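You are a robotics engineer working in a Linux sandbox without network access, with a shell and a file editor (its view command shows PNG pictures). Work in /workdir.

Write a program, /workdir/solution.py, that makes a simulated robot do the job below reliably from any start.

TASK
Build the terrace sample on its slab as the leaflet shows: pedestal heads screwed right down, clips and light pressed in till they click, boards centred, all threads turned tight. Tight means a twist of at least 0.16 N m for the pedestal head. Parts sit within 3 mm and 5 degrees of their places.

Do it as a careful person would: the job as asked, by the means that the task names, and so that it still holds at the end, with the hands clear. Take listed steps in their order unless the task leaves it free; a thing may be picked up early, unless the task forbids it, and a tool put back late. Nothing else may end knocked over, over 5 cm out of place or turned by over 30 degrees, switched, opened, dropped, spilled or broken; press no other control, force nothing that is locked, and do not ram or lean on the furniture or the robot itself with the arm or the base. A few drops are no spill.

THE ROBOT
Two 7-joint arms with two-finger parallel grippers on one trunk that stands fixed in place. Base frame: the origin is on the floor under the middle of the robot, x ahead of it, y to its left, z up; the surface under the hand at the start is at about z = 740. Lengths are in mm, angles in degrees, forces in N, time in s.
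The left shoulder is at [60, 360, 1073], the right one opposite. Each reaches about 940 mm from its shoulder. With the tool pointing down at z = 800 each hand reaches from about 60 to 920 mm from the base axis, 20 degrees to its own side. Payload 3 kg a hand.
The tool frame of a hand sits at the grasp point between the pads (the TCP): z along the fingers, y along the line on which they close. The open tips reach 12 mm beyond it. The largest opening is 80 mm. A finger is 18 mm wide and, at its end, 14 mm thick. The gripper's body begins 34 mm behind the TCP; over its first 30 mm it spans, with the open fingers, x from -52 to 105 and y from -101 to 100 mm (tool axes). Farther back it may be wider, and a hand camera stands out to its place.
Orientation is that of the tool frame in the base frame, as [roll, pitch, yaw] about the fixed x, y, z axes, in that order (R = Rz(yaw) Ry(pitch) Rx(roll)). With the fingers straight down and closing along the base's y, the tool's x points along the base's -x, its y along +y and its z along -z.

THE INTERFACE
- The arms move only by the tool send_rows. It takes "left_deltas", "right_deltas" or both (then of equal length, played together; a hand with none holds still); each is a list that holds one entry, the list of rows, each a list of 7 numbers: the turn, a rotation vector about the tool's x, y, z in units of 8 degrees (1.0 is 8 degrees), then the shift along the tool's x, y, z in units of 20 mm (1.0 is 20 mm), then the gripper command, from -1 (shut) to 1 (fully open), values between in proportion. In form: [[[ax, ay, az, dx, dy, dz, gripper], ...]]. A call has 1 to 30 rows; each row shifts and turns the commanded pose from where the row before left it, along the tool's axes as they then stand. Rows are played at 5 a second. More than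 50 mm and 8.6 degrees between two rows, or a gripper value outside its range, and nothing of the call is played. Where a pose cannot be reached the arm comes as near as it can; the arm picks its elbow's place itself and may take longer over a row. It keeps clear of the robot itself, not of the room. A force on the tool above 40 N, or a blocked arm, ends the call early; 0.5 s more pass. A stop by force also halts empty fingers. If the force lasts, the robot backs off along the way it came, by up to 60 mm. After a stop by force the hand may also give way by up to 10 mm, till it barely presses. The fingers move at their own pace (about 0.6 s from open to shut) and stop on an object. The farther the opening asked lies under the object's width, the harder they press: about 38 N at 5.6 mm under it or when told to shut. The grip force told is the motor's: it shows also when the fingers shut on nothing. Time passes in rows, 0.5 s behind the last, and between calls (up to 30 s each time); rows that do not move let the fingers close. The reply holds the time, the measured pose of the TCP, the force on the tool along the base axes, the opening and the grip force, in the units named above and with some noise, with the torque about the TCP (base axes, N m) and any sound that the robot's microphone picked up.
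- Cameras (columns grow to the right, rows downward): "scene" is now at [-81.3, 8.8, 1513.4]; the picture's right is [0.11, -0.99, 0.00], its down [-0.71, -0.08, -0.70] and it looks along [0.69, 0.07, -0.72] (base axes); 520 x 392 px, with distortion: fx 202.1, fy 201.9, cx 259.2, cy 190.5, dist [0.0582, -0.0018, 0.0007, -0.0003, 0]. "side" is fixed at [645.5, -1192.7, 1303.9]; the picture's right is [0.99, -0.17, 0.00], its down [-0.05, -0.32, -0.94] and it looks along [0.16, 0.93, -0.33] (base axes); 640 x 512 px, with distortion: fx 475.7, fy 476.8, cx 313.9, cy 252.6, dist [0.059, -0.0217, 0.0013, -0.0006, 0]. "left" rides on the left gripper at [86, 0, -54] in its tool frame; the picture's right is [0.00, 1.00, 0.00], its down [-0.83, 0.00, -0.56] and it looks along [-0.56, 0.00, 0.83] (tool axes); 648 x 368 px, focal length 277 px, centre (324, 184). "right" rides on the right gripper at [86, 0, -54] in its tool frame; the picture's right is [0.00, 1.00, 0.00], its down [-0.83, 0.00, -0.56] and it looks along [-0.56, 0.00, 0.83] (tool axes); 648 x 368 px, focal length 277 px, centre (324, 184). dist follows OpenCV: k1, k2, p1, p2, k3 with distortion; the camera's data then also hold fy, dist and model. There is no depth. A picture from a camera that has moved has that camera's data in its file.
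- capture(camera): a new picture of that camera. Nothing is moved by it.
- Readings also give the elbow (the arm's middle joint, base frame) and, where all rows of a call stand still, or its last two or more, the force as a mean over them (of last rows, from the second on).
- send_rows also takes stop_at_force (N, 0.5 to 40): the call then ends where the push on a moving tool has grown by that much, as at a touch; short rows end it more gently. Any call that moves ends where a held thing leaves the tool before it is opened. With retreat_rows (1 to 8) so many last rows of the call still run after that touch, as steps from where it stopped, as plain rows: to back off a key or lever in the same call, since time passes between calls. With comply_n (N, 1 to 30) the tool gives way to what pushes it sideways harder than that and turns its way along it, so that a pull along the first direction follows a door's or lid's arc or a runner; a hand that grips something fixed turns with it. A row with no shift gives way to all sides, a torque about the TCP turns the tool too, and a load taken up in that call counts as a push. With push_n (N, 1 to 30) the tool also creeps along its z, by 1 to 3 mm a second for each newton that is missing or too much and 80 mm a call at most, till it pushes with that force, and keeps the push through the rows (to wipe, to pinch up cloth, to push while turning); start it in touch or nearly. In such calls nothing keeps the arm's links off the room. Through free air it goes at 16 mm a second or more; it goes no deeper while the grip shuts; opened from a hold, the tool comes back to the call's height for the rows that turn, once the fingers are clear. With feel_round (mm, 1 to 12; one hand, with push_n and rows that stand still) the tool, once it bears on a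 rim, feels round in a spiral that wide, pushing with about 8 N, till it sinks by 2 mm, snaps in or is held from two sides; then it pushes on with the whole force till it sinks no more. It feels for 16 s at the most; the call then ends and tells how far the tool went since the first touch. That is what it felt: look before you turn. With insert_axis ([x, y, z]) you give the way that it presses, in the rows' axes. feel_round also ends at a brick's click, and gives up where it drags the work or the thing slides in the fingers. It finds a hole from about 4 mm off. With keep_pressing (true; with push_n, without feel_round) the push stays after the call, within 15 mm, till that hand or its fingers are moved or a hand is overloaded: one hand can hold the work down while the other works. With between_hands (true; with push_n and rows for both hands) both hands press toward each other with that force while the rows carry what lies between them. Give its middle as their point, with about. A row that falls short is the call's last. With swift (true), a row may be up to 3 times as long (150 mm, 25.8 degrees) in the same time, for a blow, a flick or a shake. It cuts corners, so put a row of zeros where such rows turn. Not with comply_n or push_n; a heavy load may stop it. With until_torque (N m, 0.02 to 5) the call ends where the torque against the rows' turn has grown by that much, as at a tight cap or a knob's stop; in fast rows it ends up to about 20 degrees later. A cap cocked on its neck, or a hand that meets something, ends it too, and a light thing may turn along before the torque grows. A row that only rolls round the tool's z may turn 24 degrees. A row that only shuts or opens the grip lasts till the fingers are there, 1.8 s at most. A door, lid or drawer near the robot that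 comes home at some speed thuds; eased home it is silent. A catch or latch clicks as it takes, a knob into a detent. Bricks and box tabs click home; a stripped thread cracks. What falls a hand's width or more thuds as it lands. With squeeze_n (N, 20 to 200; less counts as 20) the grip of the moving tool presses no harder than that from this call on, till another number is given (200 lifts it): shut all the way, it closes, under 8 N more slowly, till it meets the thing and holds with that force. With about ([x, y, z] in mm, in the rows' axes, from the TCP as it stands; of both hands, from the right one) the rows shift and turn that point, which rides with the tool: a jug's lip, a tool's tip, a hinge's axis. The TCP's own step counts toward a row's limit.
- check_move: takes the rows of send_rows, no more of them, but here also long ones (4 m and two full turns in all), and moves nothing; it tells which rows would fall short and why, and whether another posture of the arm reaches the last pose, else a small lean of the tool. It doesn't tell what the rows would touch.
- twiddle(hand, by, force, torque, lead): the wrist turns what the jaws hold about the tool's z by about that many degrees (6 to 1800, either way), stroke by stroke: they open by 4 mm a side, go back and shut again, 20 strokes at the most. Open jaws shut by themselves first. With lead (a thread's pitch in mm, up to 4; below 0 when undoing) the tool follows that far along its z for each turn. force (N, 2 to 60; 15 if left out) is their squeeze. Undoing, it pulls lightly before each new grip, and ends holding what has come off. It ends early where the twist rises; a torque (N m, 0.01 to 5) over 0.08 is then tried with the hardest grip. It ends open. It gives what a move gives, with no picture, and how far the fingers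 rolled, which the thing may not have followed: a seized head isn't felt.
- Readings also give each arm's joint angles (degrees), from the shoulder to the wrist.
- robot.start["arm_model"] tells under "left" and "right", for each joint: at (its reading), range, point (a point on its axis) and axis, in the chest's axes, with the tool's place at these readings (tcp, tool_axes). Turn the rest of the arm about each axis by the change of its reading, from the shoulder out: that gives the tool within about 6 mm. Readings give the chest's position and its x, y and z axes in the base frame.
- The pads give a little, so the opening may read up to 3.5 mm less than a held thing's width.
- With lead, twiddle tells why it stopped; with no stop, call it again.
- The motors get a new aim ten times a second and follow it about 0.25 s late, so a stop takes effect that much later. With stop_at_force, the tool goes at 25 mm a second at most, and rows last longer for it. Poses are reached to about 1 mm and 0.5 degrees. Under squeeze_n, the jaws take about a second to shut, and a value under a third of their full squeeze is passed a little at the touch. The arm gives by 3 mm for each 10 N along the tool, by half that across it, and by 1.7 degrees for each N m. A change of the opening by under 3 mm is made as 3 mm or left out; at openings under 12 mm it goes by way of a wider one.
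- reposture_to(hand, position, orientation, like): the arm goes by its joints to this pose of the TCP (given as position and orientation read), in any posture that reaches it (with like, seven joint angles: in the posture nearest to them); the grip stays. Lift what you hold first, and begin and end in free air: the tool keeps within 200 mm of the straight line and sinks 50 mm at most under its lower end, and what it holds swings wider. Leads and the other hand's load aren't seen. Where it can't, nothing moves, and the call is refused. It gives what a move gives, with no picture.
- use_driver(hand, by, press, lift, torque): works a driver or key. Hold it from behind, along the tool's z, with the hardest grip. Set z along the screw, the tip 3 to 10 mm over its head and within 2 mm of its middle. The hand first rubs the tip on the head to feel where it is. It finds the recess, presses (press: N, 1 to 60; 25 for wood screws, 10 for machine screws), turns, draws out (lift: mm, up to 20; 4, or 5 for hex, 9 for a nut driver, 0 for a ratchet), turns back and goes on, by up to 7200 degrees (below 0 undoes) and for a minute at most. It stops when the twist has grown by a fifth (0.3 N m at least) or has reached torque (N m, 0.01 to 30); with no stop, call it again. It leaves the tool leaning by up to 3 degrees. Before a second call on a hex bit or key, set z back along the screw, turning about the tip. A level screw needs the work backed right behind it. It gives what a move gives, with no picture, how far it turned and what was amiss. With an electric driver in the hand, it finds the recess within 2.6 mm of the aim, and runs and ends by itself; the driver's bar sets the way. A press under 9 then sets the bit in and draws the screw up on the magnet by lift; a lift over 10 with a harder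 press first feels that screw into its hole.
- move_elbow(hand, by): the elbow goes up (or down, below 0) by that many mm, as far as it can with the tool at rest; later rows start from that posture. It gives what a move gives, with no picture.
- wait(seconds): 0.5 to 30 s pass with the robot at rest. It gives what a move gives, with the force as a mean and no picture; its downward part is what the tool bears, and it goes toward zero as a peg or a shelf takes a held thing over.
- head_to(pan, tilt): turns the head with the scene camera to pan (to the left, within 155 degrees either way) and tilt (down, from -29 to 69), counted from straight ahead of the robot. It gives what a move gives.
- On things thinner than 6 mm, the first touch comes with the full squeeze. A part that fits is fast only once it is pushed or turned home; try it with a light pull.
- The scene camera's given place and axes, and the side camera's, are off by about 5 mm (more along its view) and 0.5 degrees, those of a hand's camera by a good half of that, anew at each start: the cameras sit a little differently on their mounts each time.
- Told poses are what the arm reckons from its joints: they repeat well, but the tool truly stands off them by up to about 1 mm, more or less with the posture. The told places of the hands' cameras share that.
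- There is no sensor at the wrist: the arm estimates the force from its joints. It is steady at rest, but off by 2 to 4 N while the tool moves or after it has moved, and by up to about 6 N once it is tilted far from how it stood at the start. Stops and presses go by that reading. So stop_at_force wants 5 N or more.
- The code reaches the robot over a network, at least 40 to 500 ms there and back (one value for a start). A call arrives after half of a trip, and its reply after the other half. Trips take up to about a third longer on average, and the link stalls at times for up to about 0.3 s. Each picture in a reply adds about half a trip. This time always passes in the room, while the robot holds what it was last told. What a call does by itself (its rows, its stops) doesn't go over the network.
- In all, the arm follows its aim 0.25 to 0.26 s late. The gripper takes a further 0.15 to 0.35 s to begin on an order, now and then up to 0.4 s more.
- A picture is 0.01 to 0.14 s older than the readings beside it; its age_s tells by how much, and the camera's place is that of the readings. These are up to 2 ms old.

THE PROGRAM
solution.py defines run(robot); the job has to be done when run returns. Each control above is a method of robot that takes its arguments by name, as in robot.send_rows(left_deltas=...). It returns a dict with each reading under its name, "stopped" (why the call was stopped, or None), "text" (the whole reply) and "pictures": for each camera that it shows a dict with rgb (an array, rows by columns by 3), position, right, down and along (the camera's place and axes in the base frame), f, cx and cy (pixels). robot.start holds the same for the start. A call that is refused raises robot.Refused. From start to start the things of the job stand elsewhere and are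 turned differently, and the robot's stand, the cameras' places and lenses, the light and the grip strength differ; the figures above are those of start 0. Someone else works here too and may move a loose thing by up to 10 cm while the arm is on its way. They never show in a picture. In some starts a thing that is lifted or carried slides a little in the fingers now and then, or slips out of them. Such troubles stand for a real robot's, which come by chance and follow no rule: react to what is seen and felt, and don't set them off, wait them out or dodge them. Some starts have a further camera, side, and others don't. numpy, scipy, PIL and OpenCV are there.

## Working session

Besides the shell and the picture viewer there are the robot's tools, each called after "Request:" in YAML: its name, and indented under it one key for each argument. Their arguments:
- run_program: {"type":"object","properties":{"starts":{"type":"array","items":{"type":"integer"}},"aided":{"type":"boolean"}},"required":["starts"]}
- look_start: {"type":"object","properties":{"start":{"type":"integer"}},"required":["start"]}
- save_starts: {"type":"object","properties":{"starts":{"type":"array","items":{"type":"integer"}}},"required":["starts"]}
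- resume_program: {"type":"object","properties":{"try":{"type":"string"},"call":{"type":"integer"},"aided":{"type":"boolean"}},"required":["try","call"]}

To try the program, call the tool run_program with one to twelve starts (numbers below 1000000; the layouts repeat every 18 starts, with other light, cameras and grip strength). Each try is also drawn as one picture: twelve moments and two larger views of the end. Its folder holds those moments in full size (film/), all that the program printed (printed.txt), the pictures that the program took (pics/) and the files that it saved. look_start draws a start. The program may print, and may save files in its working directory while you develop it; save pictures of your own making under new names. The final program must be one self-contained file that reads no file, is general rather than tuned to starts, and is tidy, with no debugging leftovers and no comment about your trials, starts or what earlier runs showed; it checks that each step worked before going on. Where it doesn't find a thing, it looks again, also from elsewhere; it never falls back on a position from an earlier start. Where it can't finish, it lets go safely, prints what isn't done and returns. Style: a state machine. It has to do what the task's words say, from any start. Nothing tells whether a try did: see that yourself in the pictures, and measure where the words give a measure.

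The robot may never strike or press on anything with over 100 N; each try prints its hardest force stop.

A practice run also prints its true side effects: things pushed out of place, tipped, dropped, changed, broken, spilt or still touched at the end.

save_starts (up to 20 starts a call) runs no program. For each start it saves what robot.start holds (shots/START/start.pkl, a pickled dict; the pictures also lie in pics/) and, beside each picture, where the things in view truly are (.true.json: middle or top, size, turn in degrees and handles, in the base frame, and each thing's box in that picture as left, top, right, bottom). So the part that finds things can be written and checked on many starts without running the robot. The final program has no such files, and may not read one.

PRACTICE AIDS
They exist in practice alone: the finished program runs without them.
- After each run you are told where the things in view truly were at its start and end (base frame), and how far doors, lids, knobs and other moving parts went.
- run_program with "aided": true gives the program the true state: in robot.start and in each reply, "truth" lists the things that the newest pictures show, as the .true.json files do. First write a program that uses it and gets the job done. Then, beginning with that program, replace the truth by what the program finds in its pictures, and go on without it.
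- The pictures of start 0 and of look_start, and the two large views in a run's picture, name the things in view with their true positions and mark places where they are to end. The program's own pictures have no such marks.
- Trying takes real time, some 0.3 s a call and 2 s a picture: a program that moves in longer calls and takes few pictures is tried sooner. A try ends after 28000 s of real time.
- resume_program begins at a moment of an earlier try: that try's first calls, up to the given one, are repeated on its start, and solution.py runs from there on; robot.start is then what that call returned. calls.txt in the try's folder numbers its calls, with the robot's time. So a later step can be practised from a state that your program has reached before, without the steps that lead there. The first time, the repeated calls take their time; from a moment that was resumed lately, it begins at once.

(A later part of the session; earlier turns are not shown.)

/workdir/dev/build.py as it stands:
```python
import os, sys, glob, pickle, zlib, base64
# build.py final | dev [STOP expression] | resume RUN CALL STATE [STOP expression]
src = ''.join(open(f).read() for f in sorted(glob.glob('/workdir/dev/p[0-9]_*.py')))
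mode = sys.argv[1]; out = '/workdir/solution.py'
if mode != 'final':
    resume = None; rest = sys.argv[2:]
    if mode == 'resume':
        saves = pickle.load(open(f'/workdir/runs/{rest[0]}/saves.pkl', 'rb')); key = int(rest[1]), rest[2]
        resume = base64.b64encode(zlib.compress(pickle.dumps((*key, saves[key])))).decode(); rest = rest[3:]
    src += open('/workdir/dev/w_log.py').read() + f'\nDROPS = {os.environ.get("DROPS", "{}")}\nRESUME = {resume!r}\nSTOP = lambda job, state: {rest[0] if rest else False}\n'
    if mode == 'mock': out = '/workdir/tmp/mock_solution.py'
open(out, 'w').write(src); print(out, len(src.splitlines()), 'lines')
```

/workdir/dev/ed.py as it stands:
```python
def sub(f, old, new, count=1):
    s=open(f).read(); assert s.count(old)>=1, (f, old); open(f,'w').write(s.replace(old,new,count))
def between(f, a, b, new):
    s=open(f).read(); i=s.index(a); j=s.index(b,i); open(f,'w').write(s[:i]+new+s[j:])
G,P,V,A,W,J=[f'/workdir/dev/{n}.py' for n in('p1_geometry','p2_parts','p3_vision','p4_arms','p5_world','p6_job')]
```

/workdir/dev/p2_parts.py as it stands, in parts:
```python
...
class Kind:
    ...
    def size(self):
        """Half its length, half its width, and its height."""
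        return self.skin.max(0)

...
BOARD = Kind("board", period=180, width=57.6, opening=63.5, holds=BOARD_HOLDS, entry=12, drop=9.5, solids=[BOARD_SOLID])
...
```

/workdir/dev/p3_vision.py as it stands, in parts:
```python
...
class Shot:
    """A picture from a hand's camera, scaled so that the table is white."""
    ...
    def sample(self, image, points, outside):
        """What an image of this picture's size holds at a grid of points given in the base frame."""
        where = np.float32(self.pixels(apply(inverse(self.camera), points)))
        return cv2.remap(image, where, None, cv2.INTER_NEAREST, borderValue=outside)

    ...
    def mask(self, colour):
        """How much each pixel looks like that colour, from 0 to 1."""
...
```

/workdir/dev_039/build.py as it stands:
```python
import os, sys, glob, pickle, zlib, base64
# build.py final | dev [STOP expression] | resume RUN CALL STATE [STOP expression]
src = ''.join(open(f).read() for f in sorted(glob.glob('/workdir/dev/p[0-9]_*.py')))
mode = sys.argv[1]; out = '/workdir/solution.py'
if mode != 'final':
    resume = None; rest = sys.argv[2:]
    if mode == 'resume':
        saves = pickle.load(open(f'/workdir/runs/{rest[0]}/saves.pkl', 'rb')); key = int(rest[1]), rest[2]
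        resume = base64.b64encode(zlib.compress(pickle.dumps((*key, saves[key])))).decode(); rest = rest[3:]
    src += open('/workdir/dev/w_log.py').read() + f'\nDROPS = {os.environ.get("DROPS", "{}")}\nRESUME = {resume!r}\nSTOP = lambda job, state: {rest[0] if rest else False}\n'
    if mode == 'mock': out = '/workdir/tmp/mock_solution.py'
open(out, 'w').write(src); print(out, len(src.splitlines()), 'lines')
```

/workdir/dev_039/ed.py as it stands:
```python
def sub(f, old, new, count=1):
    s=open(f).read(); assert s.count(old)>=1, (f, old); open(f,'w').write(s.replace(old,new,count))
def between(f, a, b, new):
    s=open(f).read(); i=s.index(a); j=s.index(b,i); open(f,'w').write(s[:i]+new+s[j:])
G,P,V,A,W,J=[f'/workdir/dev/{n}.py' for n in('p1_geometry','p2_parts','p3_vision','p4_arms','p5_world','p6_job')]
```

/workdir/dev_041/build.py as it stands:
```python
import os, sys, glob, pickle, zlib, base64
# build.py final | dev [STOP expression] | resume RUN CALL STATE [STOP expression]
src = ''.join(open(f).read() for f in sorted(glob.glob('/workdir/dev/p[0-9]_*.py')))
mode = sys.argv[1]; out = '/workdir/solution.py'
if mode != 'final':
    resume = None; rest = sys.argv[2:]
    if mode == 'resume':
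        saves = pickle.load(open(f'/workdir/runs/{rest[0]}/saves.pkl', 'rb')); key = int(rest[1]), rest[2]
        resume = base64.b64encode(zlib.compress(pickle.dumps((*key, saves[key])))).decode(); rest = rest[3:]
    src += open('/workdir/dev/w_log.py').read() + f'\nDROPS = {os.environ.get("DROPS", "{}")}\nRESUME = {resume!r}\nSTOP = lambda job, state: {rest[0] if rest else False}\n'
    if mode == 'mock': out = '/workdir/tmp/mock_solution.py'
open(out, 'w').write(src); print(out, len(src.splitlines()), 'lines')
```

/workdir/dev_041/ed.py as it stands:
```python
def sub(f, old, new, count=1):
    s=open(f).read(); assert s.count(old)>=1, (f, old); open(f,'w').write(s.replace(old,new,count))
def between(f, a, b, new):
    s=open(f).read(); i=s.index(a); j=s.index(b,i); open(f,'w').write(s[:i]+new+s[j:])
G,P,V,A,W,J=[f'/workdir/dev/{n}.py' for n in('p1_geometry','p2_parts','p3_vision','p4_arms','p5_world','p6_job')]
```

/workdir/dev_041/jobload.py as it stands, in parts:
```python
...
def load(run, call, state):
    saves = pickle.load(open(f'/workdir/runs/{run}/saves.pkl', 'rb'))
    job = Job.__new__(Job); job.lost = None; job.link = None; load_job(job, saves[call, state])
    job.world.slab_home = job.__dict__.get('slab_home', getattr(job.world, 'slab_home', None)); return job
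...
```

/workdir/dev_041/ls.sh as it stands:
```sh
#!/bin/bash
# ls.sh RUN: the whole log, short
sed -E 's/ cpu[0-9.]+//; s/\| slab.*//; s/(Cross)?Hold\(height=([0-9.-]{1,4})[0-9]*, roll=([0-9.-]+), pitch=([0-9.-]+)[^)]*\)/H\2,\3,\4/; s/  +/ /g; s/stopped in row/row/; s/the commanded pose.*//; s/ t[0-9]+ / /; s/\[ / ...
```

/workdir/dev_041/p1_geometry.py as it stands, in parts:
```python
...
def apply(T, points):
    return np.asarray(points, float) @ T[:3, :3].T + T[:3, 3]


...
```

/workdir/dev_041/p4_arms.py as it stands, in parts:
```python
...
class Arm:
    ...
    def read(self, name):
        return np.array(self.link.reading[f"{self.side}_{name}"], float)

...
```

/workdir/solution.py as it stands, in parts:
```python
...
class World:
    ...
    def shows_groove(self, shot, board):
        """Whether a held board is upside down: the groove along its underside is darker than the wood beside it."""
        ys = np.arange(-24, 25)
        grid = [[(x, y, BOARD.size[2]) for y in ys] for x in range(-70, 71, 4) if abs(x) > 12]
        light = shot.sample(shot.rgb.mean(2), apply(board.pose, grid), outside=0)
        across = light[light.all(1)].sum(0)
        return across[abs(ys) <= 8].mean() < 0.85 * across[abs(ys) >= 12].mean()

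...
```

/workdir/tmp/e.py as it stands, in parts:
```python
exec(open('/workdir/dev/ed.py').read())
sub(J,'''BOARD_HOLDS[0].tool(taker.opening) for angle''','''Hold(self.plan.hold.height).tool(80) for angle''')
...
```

```bash
cd /workdir && dev/ls.sh 045_start241 | tail -18; python3 dev/build.py final && awk 'length>125' solution.py; grep -nE "open\(|truth|pickle|start [0-9]|practice" solution.py; python3 -m pyflakes solution.py 2>&1 | head; cat dev/p1_geometry.py dev/p2_parts.py
```

```text
[561] TURN_OVER>CARRY
[577] CHECK>CHOOSE board [619.6 82.3 834.8] err [-0.4 -0.7 -0.8] dyaw -0.3 tilt 0.0/0 
[579] CHOOSE>SIGHT seat18 left drilled board [756.5 366.3 739.5] H13,0.0,0.0 turn 0 cost 17 
[579] SIGHT>GRASP drilled board [756.4 366.8 739.3] err [0.4 -1.2 -0.2] dyaw -0.3 tilt 0.0/0
 ! practice flip
[587] CARRY>TURN_OVER drilled board [606.7 82.3 897.7] err [-0.4 -1.7 -1.9] dyaw -0.6 tilt 0.5/0 inhand [-0.9 0.3 29.4] [-0.3 0.5 -0. ] 
[589] TURN_OVER>CARRY
[597] CARRY>TURN_OVER drilled board [607.1 84.1 900.5] err [0.3 1.2 -0.1] dyaw 0.6 tilt 0.9/180 inhand [-29.1 -0.6 28.7] [-0.7 0.4 -0.1] 
[599] TURN_OVER>CARRY
[615] CHECK>CHOOSE drilled board [684.5 74.3 834.8] err [-0.5 -0.7 -0.7] dyaw -0.0 tilt 0.0/0 
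[624] CHOOSE>SIGHT seat19 right light [604.8 -302.9 751.4] H2,0,0 turn 30 cost 0 
[624] SIGHT>GRASP light [604.8 -302. 751.3] (no truth)
[636] LOWER>PRESS off [-0.1 0.8 0.5] F[0.4 -0.8 0.3]
[649] CHECK>CHOOSE light [685.6 75.4 855.7] (no truth) 
[651] CHOOSE>RETURN_SLAB
[651] RETURN_SLAB>CENTRE 
[658] CENTRE>PARK 
[675] PARK>DONE
/workdir/solution.py 1881 lines
python3.13: No module named pyflakes
"""Builds the terrace sample on its slab: heads, pads, joists, clips, boards and light, in the leaflet's order.

The hand cameras find each thing by its colour and fit its outline. The state machine (Job, at the end of the file) takes
every part through SIGHT, GRASP, CARRY, LOWER, then SCREW or PRESS where it needs that, and CHECK. Whatever goes wrong leads
to RECOVER, from where the part is sought and taken anew.
"""
import itertools
import math
from collections import Counter
from contextlib import suppress
from dataclasses import dataclass
from enum import Enum, auto
from functools import cached_property

import cv2
import numpy as np
from scipy.spatial.transform import Rotation

# ---------------------------------------------------------------- poses (4 x 4 matrices; mm and degrees)

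UP = np.array([0.0, 0.0, 1.0])
DOWN = np.diag([-1.0, 1.0, -1.0])      # fingers straight down, camera on the robot's side


def pose(p=(0, 0, 0), axes=None):
    T = np.eye(4)
    T[:3, 3] = p
    if axes is not None:
        T[:3, :3] = axes
    return T


def shift(x=0.0, y=0.0, z=0.0):
    return pose((x, y, z))


def turn(axis, degrees):
    """Rotation matrix about 'x', 'y', 'z' or a vector."""
    axis = np.eye(3)["xyz".index(axis)] if isinstance(axis, str) else unit(axis)
    return Rotation.from_rotvec(axis * degrees, degrees=True).as_matrix()


def spin(axis, degrees):
    return pose(axes=turn(axis, degrees))


def twist(x):
    """The pose of a shift x[:3] and a rotation vector x[3:]."""
    return pose(x[:3], Rotation.from_rotvec(np.array(x[3:], float), degrees=True).as_matrix())


def rotation_vector(axes):
    return Rotation.from_matrix(axes).as_rotvec(degrees=True)


def inverse(T):
    return pose(-T[:3, :3].T @ T[:3, 3], T[:3, :3].T)


def apply(T, points):
    return np.asarray(points, float) @ T[:3, :3].T + T[:3, 3]


def norm(v):
    return float(np.linalg.norm(v))


def unit(v):
    return np.asarray(v, float) / max(norm(v), 1e-9)


def wrap(degrees, period=360.0):
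    return (degrees + period / 2) % period - period / 2


def heading(v):
    return math.degrees(math.atan2(v[1], v[0]))


def tilt(T):
    """The angle between a part's own z and the vertical."""
    return math.degrees(math.acos(np.clip(T[2, 2], -1, 1)))


def flat(x, y, z, yaw=0.0):
    return pose((x, y, z), turn("z", yaw))


# ---------------------------------------------------------------- shapes (own frame: z up from the underside, x lengthwise)

@dataclass(frozen=True, eq=False)
class Solid:
    """A convex piece, as points on its skin. Its outline is sought by its colour; with none it only hides things."""
    points: np.ndarray
    colour: str = None
    mark: bool = False      # its top face serves to spot the part

    @cached_property
    def top(self):
        return self.points[:, 2].max()


def lathe(colour, *profile, at=(0, 0), mark=False):
    """A round piece from (radius, height) pairs."""
    angles = np.linspace(0, 2 * np.pi, 40, endpoint=False)
    radius, top = profile[-1]
    rings = [np.column_stack([at[0] + r * np.cos(angles), at[1] + r * np.sin(angles), np.full(40, z)])
             for r, z in (*profile, (radius / 2, top))]
    return Solid(np.vstack(rings), colour, mark)


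def block(colour, xs, ys, zs, mark=False):
    grids = [np.linspace(low, high, math.ceil(abs(high - low) / 6) + 1) for low, high in (xs, ys)]
    return Solid(np.stack(np.meshgrid(*grids, zs), -1).reshape(-1, 3), colour, mark)


@dataclass(frozen=True)
class Hold:
    """A way to hold a part: the fingertips' height over its underside, the tool's lean, and how little it is liked."""
    height: float
    roll: float = 0.0
    pitch: float = 0.0
    cost: float = 0.0
    depth: float = 5.0      # how far the fingers reach past the part's upright axis

    @property
    def axes(self):
        return turn("x", self.roll) @ turn("y", self.pitch) @ DOWN

    def tool(self, opening):
        corners = [(x, y * (opening / 2 + FINGER), TIP) for x in (-9, 9) for y in (-1, 1)]
        lowest = (np.array(corners) @ self.axes.T)[:, 2].min()
        return pose((*((self.depth - TIP) * self.axes[:2, 2]), self.height - lowest), self.axes)


class CrossHold(Hold):
    """A hold for a round part that has fallen over. Its height is where the fingers cross the part's axis."""

    def tool(self, opening):
        return pose(self.height * UP + (self.depth - TIP) * self.axes[:, 2], self.axes)


def leaning(height, *pitches):
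    return [Hold(height, 0, side * pitch, pitch) for pitch in pitches for side in ((1, -1) if pitch else (1,))]


def crosswise(height, depth, *pitches, rolls=(0,)):
    return [CrossHold(height, roll, side * pitch, pitch / 2 + abs(roll), depth)
            for pitch in pitches for roll in rolls for side in (1, -1)]


@dataclass(frozen=True, eq=False)
class Kind:
    name: str
    solids: list
    period: float           # the turn that maps it onto itself; 0 if it is round
    width: float = 0.0      # between the jaws
    opening: float = 0.0    # of the jaws as they come down round it
    holds: list = ()
    entry: float = 0.0      # how far over its place it first meets what guides it
    rest: float = 0.0       # how far over its place it may come to rest by itself
    drop: float = 0.0       # from how high it may be let go where the fingers can't follow it down
    clicks: bool = False    # it has a stem that is pressed home
    proof: float = 0.5      # the share of its outline that a picture has to show for it to count as seen
    spare_holds: list = ()  # further holds, for when it has fallen over
    tilts: tuple = ()       # at which it can then be laid down to be taken anew

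    @cached_property
    def skin(self):
        return np.vstack([solid.points for solid in self.solids])

    @cached_property
    def size(self):
        """Half its length, half its width, and its height."""
        return self.skin.max(0)

    @property
    def colour(self):
        return next(solid.colour for solid in self.solids if solid.mark)

    @property
    def turns(self):
        return np.arange(0, 360, self.period or 15)


FINGER = 14.5       # a fingertip's thickness
TIP = 12.0          # how far the tips reach beyond the TCP
TABLE_Z = 740.0
TABLE_X = (500.0, 950.0)    # the part of the table that the hands can work on
SLAB_TOP, HOLDER_TOP = 15.0, 12.0
STUDS = [(88, 80), (88, -80), (-88, 80), (-88, -80)]
BOARD_SOLID = Solid(np.vstack([block(None, (-120, 120), (-width, width), zs).points
                               for width, zs in ((29, (0, 19.8)), (28, (20.8,)))]), "wood", mark=True)
BOARD_HOLDS = [Hold(8), Hold(13, cost=3), Hold(8, 0, 12, 15), Hold(8, 0, -12, 15)]

SLAB = Kind("slab", period=360, solids=[
    block(None, (-135, 135), (-135, 135), (0, SLAB_TOP)),
    block("green", (-128.5, -111.5), (-32.5, 32.5), (SLAB_TOP + 0.1,), mark=True),
    *(lathe("dark", (38, 15), (38, 19), at=at, mark=True) for at in STUDS),
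    *(lathe("dark", (20.5, 19), (20.5, 37.5), at=at) for at in STUDS),
    *(lathe("yellow", (14, 38), (14, 51), (12, 53), at=at) for at in STUDS)])
HOLDER = Kind("holder", period=180, solids=[block("tan", (-101, 101), (-42.5, 42.5), (0, HOLDER_TOP), mark=True)])
HEAD = Kind("head", period=0, width=50, opening=62, holds=leaning(12, 0, 12, 24), entry=16, rest=12, proof=0.62, solids=[
    lathe("dark", (20.5, 0), (20.5, 19.5)),
    lathe("dark", (25.8, 19.5), (25.8, 25.3), (24.8, 26.3), mark=True),
    lathe("dark", (4, 26.3), (4, 49), (1.5, 53))],
    spare_holds=crosswise(23, 5, 36, 48, 75, 105), tilts=(75,))
PAD = Kind("pad", period=0, width=39, opening=54, holds=leaning(2, 0, 10, 20), entry=27, rest=9, proof=0.75, solids=[
    lathe("red", (20.8, 0), (20.8, 8), mark=True)],
    spare_holds=crosswise(6, 5, 45))
JOIST = Kind("joist", period=180, width=36, opening=46, entry=19, rest=5, proof=0.62, solids=[
    block(None, (-102, 102), (-18, 18), (0, 24)),
    *(block("strip", (-101, 101), (11 * side, 16 * side), (24.1,), mark=True) for side in (-1, 1)),
    *(lathe("hole", (4.7, 24.1), at=(x, 0)) for x in (-88, -66, 0, 66, 88))],
    # Leaning across the joist gains reach and keeps the gripper's body off the leaflet behind it.
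    holds=[Hold(10, cost=45)] + [Hold(height, side * roll, pitch, roll + abs(pitch))
                                 for roll, height in ((14, 2.2), (18, 1.2)) for side in (1, -1) for pitch in (0, 12, -12)])
CLIP = Kind("clip", period=0, width=17, opening=30, holds=leaning(2, 0, 12, 24), entry=8, rest=2, clicks=True, proof=0.8,
            solids=[lathe("blue", (2, -8), (4, -6), (4, -0.5)),
                    lathe("blue", (8.9, 0), (8.9, 10), (7, 12), mark=True)],
            spare_holds=(crosswise(5.5, 1.5, 50) + crosswise(5, 5, 90) + crosswise(3, 1.5, 140)
                         + crosswise(3, 4, 70, 90, 110, rolls=(-60, -30, 30, 60, 90))),
            tilts=(90, 112))
BOARD = Kind("board", period=180, width=57.6, opening=63.5, holds=BOARD_HOLDS, entry=12, drop=9.5, solids=[BOARD_SOLID])
DRILLED = Kind("drilled board", period=180, width=57.6, opening=63.5, holds=BOARD_HOLDS, entry=12, drop=9.5, solids=[
    BOARD_SOLID, lathe("hole", (8.5, 20.9))])
BORE = Kind("bore", period=0, solids=DRILLED.solids[1:])
LIGHT = Kind("light", period=0, width=30.5, opening=45, holds=leaning(2, 0, 12, 24), entry=12, rest=2, clicks=True,
             solids=[lathe(None, (8, -12), (8, -0.5)),
                     lathe(None, (16.5, 0), (16.5, 8)),
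                     lathe("steel", (16.5, 8), (14, 10.7)),
                     lathe("lens", (12.15, 10.8), mark=True)],
             spare_holds=crosswise(7, 5, 45) + crosswise(4, 5, 70) + crosswise(1, 1.5, 130), tilts=(55, 100))
TOUCH_POINT = Kind("touch point", period=0, solids=[], holds=leaning(2, 0, 15, 25, 35, 45))
BOARDS = (BOARD, DRILLED)
LOOSE_KINDS = (HOLDER, HEAD, PAD, JOIST, BOARD, DRILLED, CLIP, LIGHT)
FINGER_BOXES = slice(8)     # the fingers among the gripper's boxes


def gripper_boxes(opening):
    """The gripper in its tool frame, as (x, y, z) ranges; the fingers come first."""
    inner = opening / 2
    fingers = [((-10, 10), sorted((side * (inner + near), side * (inner + far))), zs) for side in (-1, 1)
               for near, far, zs in ((0, FINGER, (-5, TIP)), (3, 17.5, (-9, -5)), (4, 21, (-14, -9)), (7, 27, (-34, -14)))]
    body = [((-24, 24), (-102, 102), (-64, -34)), ((-34, 34), (-102, 102), (-120, -64)),
            ((-52, -22), (-17, 17), (-80, -42)), ((22, 108), (-10, 10), (-120, -62)), ((76, 108), (-16, 16), (-76, -41))]
    return np.array(fingers + body, float)


class Part:
    """A thing in the room. Its pose is kept relative to what bears it (the slab, a hand), if anything does."""

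    def __init__(self, kind, place):
        self.kind, self.bearer, self.local = kind, None, place
        self.misses = []        # the holds with which it couldn't be taken or placed
        self.bumps = []         # where the fingertips met something beside it

    @property
    def pose(self):
        return self.local if self.bearer is None else self.bearer.pose @ self.local

    @pose.setter
    def pose(self, place):
        self.local = place if self.bearer is None else inverse(self.bearer.pose) @ place

    @property
    def at(self):
        return self.pose[:3, 3]

    def pass_to(self, bearer):
        place = self.pose
        self.bearer = bearer
        self.pose = place

    @property
    def skin(self):
        return apply(self.pose, self.kind.skin)

    @property
    def middle(self):
        return apply(self.pose, (0, 0, self.kind.size[2] / 2))

    @property
    def fallen(self):
        return tilt(self.pose) > 2.5

    def covers(self, points, margin=0.0):
        """Which of the points lie straight over or under the part, if it is upright."""
        x, y = abs(apply(inverse(self.pose), points)[..., :2]).T
        length, width = self.kind.size[:2] + margin
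        return (x < length) & (y < width) if self.kind.period else np.hypot(x, y) < length


@dataclass(eq=False)
class Seat:
    """A place of the sample, given relative to the slab or to the part in another seat."""
    kind: Kind
    local: np.ndarray
    on: "Seat" = None
    part: Part = None


def leaflet_steps():
    """The sample's seats in the leaflet's order. The middle board comes last, as its neighbours hinder the fingers."""
    heads = [Seat(HEAD, flat(x, y, 37.7)) for x, y in STUDS]
    pads = [Seat(PAD, shift(z=26.1), head) for head in heads]
    joists = [Seat(JOIST, flat(0, y, 71.7)) for y in (80, -80)]
    clips = [Seat(CLIP, shift(x, 0, 24), joist) for joist in joists for x in (66, 0, -66)]
    boards = [Seat(kind, flat(x, 0, 95.7, 90)) for kind, x in ((BOARD, 66), (BOARD, -66), (DRILLED, 0))]
    return heads + pads + joists + clips + boards + [Seat(LIGHT, shift(z=20.8), boards[-1])]
```

```bash
cd /workdir && cat dev/p4_arms.py; sed -n 90,310p dev/p3_vision.py
```

```text
# ---------------------------------------------------------------- arms

WRIST_BEHIND, WRIST_ASIDE = 207.0, 88.0     # the wrist's centre, from the TCP
WRIST_REACH = 713.0                         # how far from the shoulder that centre can be
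WRIST_SWING = 145.0                         # how far the last joint may turn either way from the middle of its range
STEEPEST = 52.0                             # how far the tool may lean
WOUND_UP = 65.0                             # how far the upper arm may be turned about itself
TOUCH = 7.0                                 # N: the force at which a guarded move ends


class Trouble(Exception):
    """Something didn't go as the present step needs it to. The weight tells as how many setbacks it counts."""

    def __init__(self, text, weight=1):
        super().__init__(text)
        self.weight = weight


class Link:
    """The robot, with its newest readings."""

    def __init__(self, robot):
        self.robot, self.reading = robot, robot.start
        self.snaps = 0      # how many clicks were heard

    def call(self, control, **arguments):
        try:
            self.reading = getattr(self.robot, control)(**arguments)
        except self.robot.Refused as refusal:
            raise Trouble(f"{control} was refused: {refusal}")

    def send(self, **arguments):
        self.call("send_rows", **arguments)
        self.snaps += any(line.startswith("heard") and ("snap" in line or "click" in line)
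                          for line in self.reading["text"].splitlines())
        return self.reading["stopped"]


class Arm:
    """One arm with its gripper and camera. `aim` is the pose last commanded, `pose` the one measured."""

    def __init__(self, link, side):
        self.link, self.side = link, side
        start = link.reading
        self.sign = 1 if side == "left" else -1
        self.shoulder = np.add(start["chest position"], start["arm_model"][side]["point"][0])
        self.aim, self.opening = self.pose, self.width
        self.camera_seat = inverse(self.pose) @ Shot(start["pictures"][side]).told
        self.mount = np.eye(4)      # the camera's true place relative to its told one
        self.load = None
        self.free_force = np.zeros(3)       # the force read before the last approach

    def read(self, name):
        return np.array(self.link.reading[f"{self.side}_{name}"], float)

    @property
    def pose(self):
        return pose(self.read("position"), Rotation.from_euler("xyz", self.read("orientation"), degrees=True).as_matrix())

    @property
    def width(self):
        return float(self.read("width"))

    @property
    def holds_load(self):
        return self.load is not None and self.width > self.load.kind.width / 2

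    def bearing(self, point):
        return heading(np.asarray(point)[:2] - self.shoulder[:2])

    def middle_yaw(self, point):
        """The tool's yaw at which the last joint stands in the middle of its range."""
        return self.bearing(point) - 45 * self.sign

    def angles(self, tool):
        """The tool's yaw, counted so that the last joint can follow it, and its lean as a rotation vector."""
        axis = np.cross(-UP, tool[:3, 2])
        lean = unit(axis) * math.degrees(math.atan2(norm(axis), -tool[2, 2]))
        yaw = heading(twist([0, 0, 0, *-lean])[:3, :3] @ tool[:3, 1]) - 90
        middle = self.middle_yaw(tool[:3, 3])
        return middle + wrap(yaw - middle), lean

    def swing(self, tool):
        return self.angles(tool)[0] - self.middle_yaw(tool[:3, 3])

    def spare_reach(self, tool):
        """By how many mm the pose lies within the arm's reach."""
        if abs(self.swing(tool)) > WRIST_SWING:
            return -math.inf
        x, y, z = apply(inverse(tool), self.shoulder)
        return WRIST_REACH - math.hypot(math.hypot(x, y) - WRIST_ASIDE, z + WRIST_BEHIND)

    def line(self, start, goal, step):
        """Poses along the straight way between two poses, a row apart."""
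        (yaw, lean), (goal_yaw, goal_lean) = self.angles(start), self.angles(goal)
        way = goal[:3, 3] - start[:3, 3]
        rows = max(1, math.ceil(max(norm(way) / step, (abs(goal_yaw - yaw) + norm(goal_lean - lean)) / 8.4)))
        return [twist([*(start[:3, 3] + t * way), *(lean + t * (goal_lean - lean))])
                @ pose(axes=turn("z", yaw + t * (goal_yaw - yaw)) @ DOWN) for t in np.arange(1, rows + 1) / rows]

    def rows(self, poses):
        """The rows that lead through these poses; the aim moves on to the last."""
        rows = []
        for goal in poses:
            step = inverse(self.aim) @ goal
            rows.append([*rotation_vector(step[:3, :3]) / 8, *step[:3, 3] / 20, min(1.0, self.opening / 40 - 1)])
            self.aim = goal
        return [np.round(rows, 6).tolist()]

    def play(self, poses, **options):
        """Go through the poses. Tells whether the force or torque named in the options ended the move."""
        for first in range(0, len(poses), 30):
            way = unit((poses[-1] - [self.aim, *poses][-2])[:3, 3])
            stopped = self.link.send(**{f"{self.side}_deltas": self.rows(poses[first:first + 30])}, **options)
            if stopped and "row's line" in stopped:
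                self.aim = pose(way * (way @ (self.pose - self.aim)[:3, 3])) @ self.aim
            elif stopped or "out of reach" in self.link.reading["text"]:
                self.aim = self.pose
            if self.load and not self.holds_load:
                raise Trouble(f"the {self.load.kind.name} left the fingers")
            if stopped and "asked" in stopped:
                return True
            if stopped:
                raise Trouble(f"the {self.side} arm was stopped: {stopped}", weight=4 if "limit" in stopped else 1)
        return False

    def move(self, *goals, step=45.0, rest=0, **options):
        """Go straight from goal to goal, with a pause at each corner."""
        poses = [self.aim]
        for goal in goals:
            if not np.allclose(goal, poses[-1], atol=0.02):
                poses += self.line(poses[-1], goal, step) + [goal]
        return self.play(poses[1:-1] + [goals[-1]] * rest, **options)

    def approach(self, near, goal, step):
        """Go to near, and feel on to the goal, less what the hand lags sideways. Tells whether it met something."""
        for _ in range(3):
            self.move(near, step=25, rest=1)
            lag = (near - self.pose)[:3, 3]
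            if norm(lag) < 2.5 and norm(rotation_vector((inverse(self.pose) @ near)[:3, :3])) < 1.2:
                break
            self.aim = self.pose
        else:
            raise Trouble(f"the {self.side} hand doesn't get to its place")
        self.free_force = self.read("force")
        way = unit((goal - near)[:3, 3])
        aside = pose(0.8 * (lag - way * (lag @ way)))
        return self.play(self.line(aside @ near, aside @ goal, step), stop_at_force=TOUCH)

    def wriggle(self):
        """Lead the load round in a small circle, turning it to and fro, so that it slips off a rim that it stands on."""
        load, aim = self.aim @ self.load.local, shift(z=-1) @ self.aim
        angles = np.radians(np.arange(0, 450, 45))
        self.play([load @ flat(1.5 * math.cos(angle), 1.5 * math.sin(angle), 0, 1.2 * math.cos(angle)) @ inverse(load) @ aim
                   for angle in angles] + [aim])

    def roll(self, degrees, advance=0.0, **options):
        """Turn about the tool's z, and advance along it meanwhile."""
        rows = max(1, math.ceil(abs(degrees) / 22.5))
        return self.play([self.aim @ pose((0, 0, share * advance), turn("z", share * degrees))
                          for share in np.arange(1, rows + 1) / rows], **options)

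    def unwind(self):
        """Take the plain posture, with the elbow on top. Where that is refused, the arm stays as it is."""
        plain = [-self.sign * self.bearing(self.aim[:3, 3]), 0, 0, 135, 0, 45, float(self.read("joint angles")[6])]
        with suppress(Trouble):
            self.link.call("move_elbow", hand=self.side, by=100)
        with suppress(Trouble):
            self.link.call("reposture_to", hand=self.side, position=self.read("position").tolist(),
                           orientation=self.read("orientation").tolist(), like=plain)
        self.aim = self.pose

    def grip(self, opening, squeeze=200):
        self.opening = opening
        self.play([self.aim], squeeze_n=squeeze)

    def shoot(self, picture=None):
        shot = Shot(picture or self.link.robot.capture(camera=self.side)["pictures"][self.side], self.mount)
        fingers = [block(None, xs, ys, -zs) for xs, ys, zs in gripper_boxes(self.width)[FINGER_BOXES]]
        shot.fingers = [(fingers, shot.told @ inverse(self.camera_seat) @ pose(axes=DOWN))]
        return shot

    def view(self, point, distance, axes):
        """The pose from which the camera looks at a point, leaning outward as far as the reach asks for, or None."""
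        outward = turn("z", self.bearing(point)) @ (0, -1, 0)
        for lean in range(0, 40, 5):
            leaning_axes = turn(outward, lean) @ axes
            tool = pose(point - leaning_axes @ (CAMERA + distance * SIGHT), leaning_axes)
            if self.spare_reach(tool) > 0:
                return tool
        return None

    def facing(self, point, yaw=0.0, lean=0.0):
        """Tool axes with the camera on the shoulder's side of the point (or turned by yaw), leaning outward."""
        return turn("z", self.bearing(point)) @ turn("y", -lean) @ turn("z", yaw) @ DOWN
            for solid in marks:
                if solid.colour == colour:
                    draw(inside, (solid.points @ turn("z", yaw).T)[:, :2] / grain + half, 1)
            around = cv2.dilate(inside, np.ones((9, 9))) - inside
            score += cv2.filter2D(plan, -1, inside / inside.sum() - 0.6 * around / around.sum()) / len(plans)
        best_yaw[score > best] = yaw
        best = np.maximum(best, score)
    found = []
    while best.max() > 0.35 and len(found) < 14:
        index = np.unravel_index(best.argmax(), size)
        found.append(flat(*ground[index], level, best_yaw[index]))
        draw(best, (apply(found[-1], 1.3 * np.vstack([m.points for m in marks]))[:, :2] - corner) / grain, 0)
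    return found


def outline(shot, points):
    """Evenly spaced points on the outline of a convex piece (camera frame), with their pixels and outward normals."""
    pixels = shot.pixels(points)
    hull = cv2.convexHull(np.float32(pixels), returnPoints=False)[:, 0]
    hull = np.append(hull, hull[0])
    sides = np.diff(pixels[hull], axis=0)
    lengths = np.linalg.norm(sides, axis=1) + 1e-9
    ends = np.append(0, np.cumsum(lengths))
    steps = np.linspace(0, ends[-1], int(np.clip(ends[-1] / 3.5, 12, 1200)), endpoint=False)
    side = np.searchsorted(ends, steps, "right") - 1
    share = ((steps - ends[side]) / lengths[side])[:, None]
    first, second = points[hull[side]], points[hull[side + 1]]
    share = share * first[:, 2:] / (share * first[:, 2:] + (1 - share) * second[:, 2:])
    samples = first + share * (second - first)
    return samples, shot.pixels(samples), sides[side, ::-1] * (1, -1) / lengths[side, None]


def visible_outlines(shot, camera, sought, others):
    """The outlines of the sought parts that nothing hides, as (colour, points in the base frame, pixels, normals)."""
    pieces = []
    for index, (solids, place) in enumerate(sought + others + shot.fingers):
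        eye = apply(inverse(place), camera[:3, 3])[2]
        pieces += [(place[2, 3] + abs(eye) - abs(eye - solid.top), apply(place, solid.points), solid.colour,
                    index < len(sought)) for solid in solids]
    pieces = [piece[1:] for piece in sorted(pieces, key=lambda piece: piece[0])]
    height, width = shot.rgb.shape[:2]
    front = np.full((height, width), -1, np.int16)
    drawn, to_camera = [], inverse(camera)
    for index, (points, colour, wanted) in enumerate(pieces):
        points = apply(to_camera, points)
        points = points[points[:, 2] > 20]
        if len(points) > 3:
            cv2.fillConvexPoly(front, cv2.convexHull(np.int32(16 * shot.pixels(points))), index, shift=4)
            if wanted and colour:
                drawn.append((index, colour, points))
    colours = np.array([colour or "" for _, colour, _ in pieces] + [""])
    for index, colour, points in drawn:
        samples, pixels, normals = outline(shot, points)
        keep = ((pixels > 5) & (pixels < (width - 6, height - 6))).all(1)
        samples, pixels, normals = samples[keep], pixels[keep], normals[keep]
        inside, outside = (front[tuple(np.rint(pixels + step * normals).astype(int).T[::-1])] for step in (-1, 3))
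        keep = (inside == index) & (outside < index) & (colours[outside] != colour)
        if keep.any():
            yield colour, apply(camera, samples[keep]), pixels[keep], normals[keep]


def find_edges(shot, colour, pixels, normals, reach):
    """The offsets along the normals to the strongest nearby edge of that colour, and where there is one."""
    image = shot.contrast(colour)
    steps = np.arange(-reach - 2, reach + 2.01, 0.5)
    profile = 0
    for aside in (-1, 0, 1):
        where = np.float32((pixels + aside * normals[:, ::-1] * (-1, 1))[:, None] + steps[:, None] * normals[:, None])
        profile += cv2.remap(image, where[..., 0], where[..., 1], cv2.INTER_LINEAR, borderMode=cv2.BORDER_REPLICATE) / 3
    smooth = (profile[:, :-2] + profile[:, 1:-1] + profile[:, 2:]) / 3
    drop = smooth[:, :-4] - smooth[:, 4:]
    if colour in ("hole", "lens"):
        drop = abs(drop)
    before, here, after, steps = drop[:, :-2], drop[:, 1:-1], drop[:, 2:], steps[4:-4]
    peaks = here * (here >= before) * (here > after)
    best = np.arange(len(pixels)), np.argmax(peaks * np.exp(-0.5 * (steps / (reach + 1)) ** 2), axis=1)
    bend = np.minimum(before[best] - 2 * here[best] + after[best], -1e-6)
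    return steps[best[1]] + 0.25 * (before[best] - after[best]) / bend, peaks[best] > CONTRAST[colour][1]


def match_outlines(shot, camera, sought, others, reach):
    """The visible outline points, the edge pixels found for them, their normals, and which of them have an edge."""
    rows = [np.zeros((0, 8))]
    for colour, points, pixels, normals in visible_outlines(shot, camera, sought, others):
        offsets, seen = find_edges(shot, colour, pixels, normals, max(2, round(reach)))
        rows.append(np.column_stack([points, pixels + (offsets * seen)[:, None] * normals, normals, seen]))
    points, edges, normals, seen = np.hsplit(np.vstack(rows), (3, 5, 7))
    return points, edges, normals, seen[:, 0] > 0


@dataclass
class Fit:
    kind: Kind
    pose: np.ndarray
    mount: np.ndarray           # the correction found for the camera's place
    expected: int               # how many outline points should show
    count: int = 0              # how many of them lie on an edge
    lengthwise: float = 0.0     # the share on an edge among those that fix the part along its length

    @property
    def share(self):
        return self.count / max(self.expected, 1)

    @property
    def score(self):
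        return self.share + self.lengthwise

    def support(self):
        """For choosing among poses: like the score, but it counts for less if little of the part would show."""
        return self.score * self.expected / (self.expected + 10)

    @property
    def good(self):
        return self.share > self.kind.proof and self.lengthwise > 0.35 and self.count >= 10

    @property
    def convincing(self):
        """Good enough to believe in a part that wasn't known to be there."""
        return self.good and self.score > (1.6 if self.kind is JOIST else 1.1) and (self.count > 60 or not self.kind.period)


def fit(shots, part, others, slack, reach=10, riders=(), mount_slack=(0,) * 6):
    """Move a part, with what rides on it, till its outlines lie on the pictures' edges.

    slack: how far it may be off along and about its own axes. mount_slack: the same for the camera on its hand.
    """
    start = part.pose
    members = [(member.kind.solids, inverse(start) @ member.pose) for member in (part, *riders)]
    others = [(other.kind.solids, other.pose) for other in others if other is not part and other not in riders]
    slack = np.array([*slack, *mount_slack], float)
    free = np.eye(12)[slack > 0] * slack
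    x = np.zeros(12)

    def misses(x):
        """How far each outline point lies from its edge, along the normal and along the outline."""
        gaps = np.vstack([shot.pixels(apply(inverse(shot.camera @ twist(x[6:])) @ start @ twist(x[:6]), points)) - edges
                          for shot, points, edges in matches])
        return (gaps * normals).sum(1), (gaps * normals[:, ::-1] * (-1, 1)).sum(1)

    for reach in (reach, 0.6 * reach, 0.35 * reach, 2, 2):
        place, matches, normals, seen = start @ twist(x[:6]), [], [], []
        sought = [(solids, place @ local) for solids, local in members]
        for shot in shots:
            points, edges, outward, found = match_outlines(shot, shot.camera @ twist(x[6:]), sought, others, reach)
            matches.append((shot, apply(inverse(place), points), edges))
            normals.append(outward)
            seen.append(found)
        normals, seen = np.vstack(normals), np.concatenate(seen)
        if seen.sum() < 6:
            return Fit(part.kind, start, np.eye(4), len(seen))
        for _ in range(2):
            miss = misses(x)[0]
            slopes = np.column_stack([(misses(x + 1e-3 * step)[0] - miss) * 1e3 for step in free])
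            weighted = slopes.T * seen * 150 / (seen.sum() + 50) / (1 + (miss / max(0.5, reach / 4)) ** 2)
            pull = x[slack > 0] / slack[slack > 0]
            x = x - np.linalg.solve(weighted @ slopes + np.eye(len(free)), weighted @ miss + pull) @ free
    on_edge = seen & (abs(misses(x)[0]) < 1.2)
    across, along = np.subtract(misses(x + np.eye(12)[0]), misses(x)) ** 2
    fixing = across / (across + along + 1e-9) > 0.3
    lengthwise = (on_edge & fixing).sum() / max(fixing.sum(), 4)
    return Fit(part.kind, start @ twist(x[:6]), twist(x[6:]), len(seen), int(on_edge.sum()), lengthwise)


def evidence(shot, colour, parts, table):
    """How much each pixel speaks for an unknown thing of that colour. Where known things may hide one, it is undecided."""
    alike, tall = np.zeros((2, *shot.rgb.shape[:2]), np.float32)
    for solids, place in [(part.kind.solids, part.pose) for part in parts] + shot.fingers:
        for solid in solids:
            points = apply(inverse(shot.camera) @ place, solid.points)
            if (points[:, 2] > 20).sum() > 3:
                hull = cv2.convexHull(np.int32(shot.pixels(points[points[:, 2] > 20])))
                if place[2, 3] + solid.top > table + 30:
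                    cv2.fillConvexPoly(tall, hull, UNDECIDED)
                if (solid.colour or "dark") == colour and (solid.colour or place[2, 3] > table + 30):
                    cv2.fillConvexPoly(alike, hull, 1 - UNDECIDED)
    values = np.maximum(shot.mask(colour) * (1 - cv2.dilate(alike, np.ones((7, 7)))), tall)
    return np.pad(cv2.GaussianBlur(values, (0, 0), 1.2), 1, constant_values=UNDECIDED)


def guess_poses(shots, maps, kind, around, reach):
    """Poses near a place, however tilted, in which a part fills out what the maps show; the likeliest first.

    Many random poses are each improved by random steps, which get smaller from round to round.
    """
    def cover(points):
        for shot, values in zip(shots, maps):
            pixels = np.rint(shot.pixels(apply(inverse(shot.camera), points))).astype(int) + 1
            yield values[pixels[..., 1].clip(0, values.shape[0] - 1), pixels[..., 0].clip(0, values.shape[1] - 1)]

    def in_range(points):
        near = (abs(points - around) < (reach, reach, 130)).all(-1)
        return near & (points[..., 0] > TABLE_X[0]) & (points[..., 0] < TABLE_X[1])

    chance, tries, steps = np.random.default_rng(0), 200, 10
    model = np.vstack([solid.points for solid in kind.solids if solid.colour == kind.colour])
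    centre, extent = model.mean(0), np.ptp(model, axis=0).clip(15)
    model = chance.choice(model, 80) - centre
    model = np.vstack([model, model * (1 + 12 / extent)])
    cloud = around + chance.uniform((-reach, -reach, 0), (reach, reach, 130), (200000, 3))
    odds = np.prod(list(cover(cloud)), axis=0, dtype=float) ** 3 * in_range(cloud) + 1e-12
    middles = chance.choice(cloud, tries, p=odds / odds.sum())
    steepest = 180 if kind.tilts else 45 if kind.period else 90
    turns = Rotation.from_euler("ZYZ", chance.uniform(0, (360, steepest, 360), (tries, 3)), degrees=True).as_matrix()
    for spread in np.geomspace(1, 0.06, 24):
        moves = chance.normal(size=(2, tries, steps, 3)) * spread * chance.random((2, tries, steps, 1))
        moves[:, :, 0] = 0
        middles = middles[:, None] + (moves[0] * extent / 2) @ turns.transpose(0, 2, 1)
        turns = turns[:, None] @ Rotation.from_rotvec(moves[1].reshape(-1, 3)).as_matrix().reshape(tries, steps, 3, 3)
        points = middles[:, :, None] + model @ turns.transpose(0, 1, 3, 2)
        inner, outer = np.mean(list(cover(points)), axis=0).reshape(tries, steps, 2, -1).mean(3).transpose(2, 0, 1)
        sunk = (around[2] - points[:, :, :80, 2].min(2)).clip(0)
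        barred = ~in_range(middles) | (turns[..., 2, 2] < math.cos(math.radians(steepest)))
        scores = inner - 0.5 * outer - 0.02 * sunk - barred
        best = np.arange(tries), scores.argmax(1)
        middles, turns, scores = middles[best], turns[best], scores[best]
    found = []
    for index in np.argsort(-scores):
        place = pose(middles[index], turns[index]) @ pose(-centre)
        if scores[index] > 0.25 and all(norm((place - other)[:3, 2:] * (20, 1)) > 12 for other in found):
            found.append(place)
    return found
```

```bash
cd /workdir && cat > tmp/groove_all.py <<'EOF'
exec(open('/workdir/dev/jobload.py').read())
vals=[]; rt=[]
for f in sorted(glob.glob('/workdir/runs/*/shots.pkl')):
    try: recs=pickle.load(open(f,'rb'))
    except Exception as e: continue
    for r in recs:
        if r.get('part') is None: continue
        name,P,bearer=r['parts'][r['part']]
        if 'board' not in name or r['state'] not in ('CARRY','GRASP'): continue
        pic=dict(r['pic']); pic['rgb']=cv2.imdecode(np.frombuffer(pic['rgb'],np.uint8),1)
        shot=Shot(pic,r['mount'])
        if r['state']=='CARRY' and bearer=='arm':
            ys = np.arange(-24, 25)
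            grid = [[(x, y, BOARD.size[2]) for y in ys] for x in range(-70, 71, 4) if abs(x) > 12]
            light = shot.sample(shot.rgb.mean(2), apply(P, grid), outside=0)
            across = light[light.all(1)].sum(0)
            vals.append((across[abs(ys) <= 8].mean()/across[abs(ys) >= 12].mean(), f.split('/')[-2], r['call']))
        elif r['state']=='GRASP':
            lines = [[(x, y, BOARD.size[2]) for x in range(-110, 111, 2) if abs(x) > 12] for y in (-14, 0, 14)]
            s=shot.sample(shot.mask("wood"), apply(P, lines), outside=1)
            rt.append(((1-s[1]).sum(), (1-s.max(0)).sum(), f.split('/')[-2], r['call']))
vals.sort(); print(len(vals)); print([(round(float(v),2),a,b) for v,a,b in vals[:24]], round(float(vals[-1][0]),2))
print(len(rt), [(int(a),int(b),c,d) for a,b,c,d in sorted(rt) if a>0])
EOF
time python3 tmp/groove_all.py; df -h /workdir | tail -1
```

```text
275
[(0.28, '044_start241', 566), (0.32, '044_start241', 628), (0.35, '045_start241', 520), (0.36, '044_start241', 520), (0.39, '043_start241', 608), (0.42, '042_start241', 621), (0.45, '020_start9', 564), (0.45, '020_start9', 574), (0.46, '020_start9', 517), (0.47, '020_start9', 507), (0.48, '020_start9', 621), (0.49, '020_start9', 631), (0.6, '042_start231', 568), (0.62, '020_start9', 547), (0.63, '044_start241', 623), (0.63, '045_start241', 599), (0.64, '020_start9', 604), (0.65, '042_start240', 595), (0.65, '042_start231', 481), (0.66, '042_start231', 530), (0.66, '043_start241', 648), (0.66, '043_start241', 675), (0.68, '042_start240', 496), (0.68, '042_start250', 582)] 1.43
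100 [(1, 0, '040_start239', 529), (5, 0, '044_start241', 513), (6, 0, '043_start241', 513), (6, 0, '045_start241', 513), (10, 0, '043_start241', 664), (11, 0, '043_start241', 658), (13, 0, '043_start241', 596), (15, 0, '043_start241', 549), (16, 0, '043_start241', 555), (17, 17, '038_start209', 469), (23, 22, '031_start121', 476)]
/dev/vda        252G  5.1G   77G   7% /
real	0m17.991s
user	0m16.725s
sys	0m1.233s
```

```bash
cd /workdir && cat >> tmp/groove_all.py <<'EOF'
print([(round(float(v),2),a,b) for v,a,b in vals[24:45]])
tiles=[]
for v,a,b in [x for x in vals if x[1]=='020_start9' and x[0]<0.85][:2]+vals[24:34]:
    r=next(r for r in pickle.load(open(f'/workdir/runs/{a}/shots.pkl','rb')) if r['call']==b)
    im=cv2.imdecode(np.frombuffer(r['pic']['rgb'],np.uint8),1)[...,::-1]
    im=np.ascontiguousarray(im[60:368,164:484]); cv2.putText(im,f'{a} {b} {v:.2f}',(2,16),0,0.5,(0,255,255),1); tiles.append(im)
while len(tiles)%4: tiles.append(0*tiles[0])
cv2.imwrite('/workdir/tmp/v.png',np.vstack([np.hstack(tiles[i:i+4]) for i in range(0,len(tiles),4)]))
EOF
python3 tmp/groove_all.py | tail -1
```

```text
[(0.69, '042_start250', 505), (0.72, '042_start250', 544), (0.72, '042_start241', 569), (0.72, '043_start241', 566), (0.73, '045_start241', 561), (0.74, '042_start241', 529), (0.77, '042_start240', 544), (0.79, '044_start241', 561), (0.79, '043_start241', 535), (1.09, '045_start241', 589), (1.1, '038_start209', 458), (1.11, '043_start241', 619), (1.11, '042_start250', 515), (1.11, '042_start241', 539), (1.13, '022_start111', 446), (1.13, '026_start119', 600), (1.14, '045_start241', 530), (1.14, '022_start115', 458), (1.14, '022_start109', 440), (1.14, '042_start250', 596), (1.14, '040_start234', 518)]
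```

View /workdir/tmp/v.png

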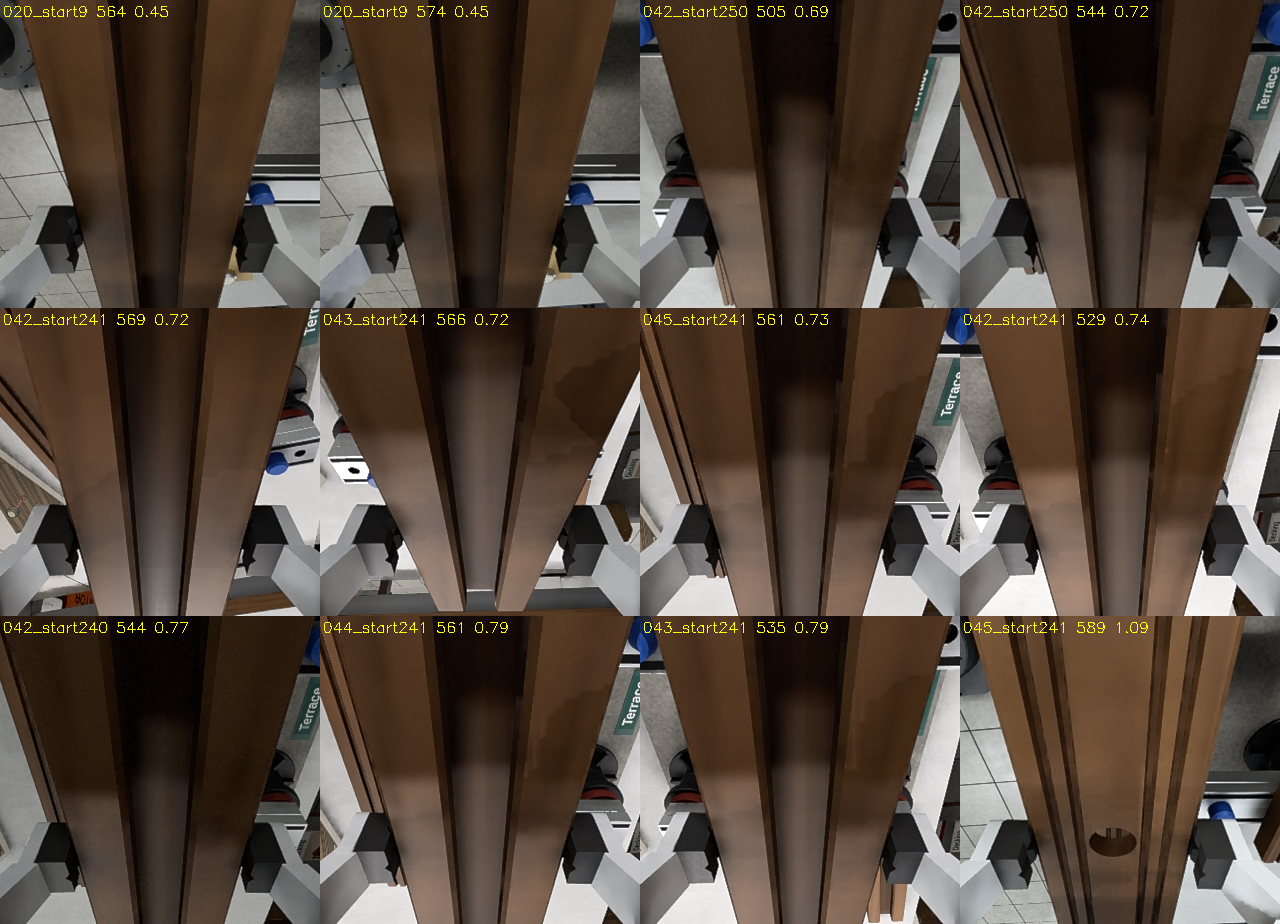

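```bash
cd /workdir && cat > tmp/edit.py <<'EOF'
exec(open('/workdir/dev/ed.py').read())
sub(W, ".mean() < 0.85 * across", ".mean() < 0.93 * across")
EOF
python3 tmp/edit.py && python3 dev/build.py final && python3 -c "import ast;ast.parse(open('solution.py').read())" && awk 'length>125' solution.py; cp solution.py solution_046.py; rm -rf dev_046; cp -r dev dev_046
```

```text
/workdir/solution.py 1881 lines
```

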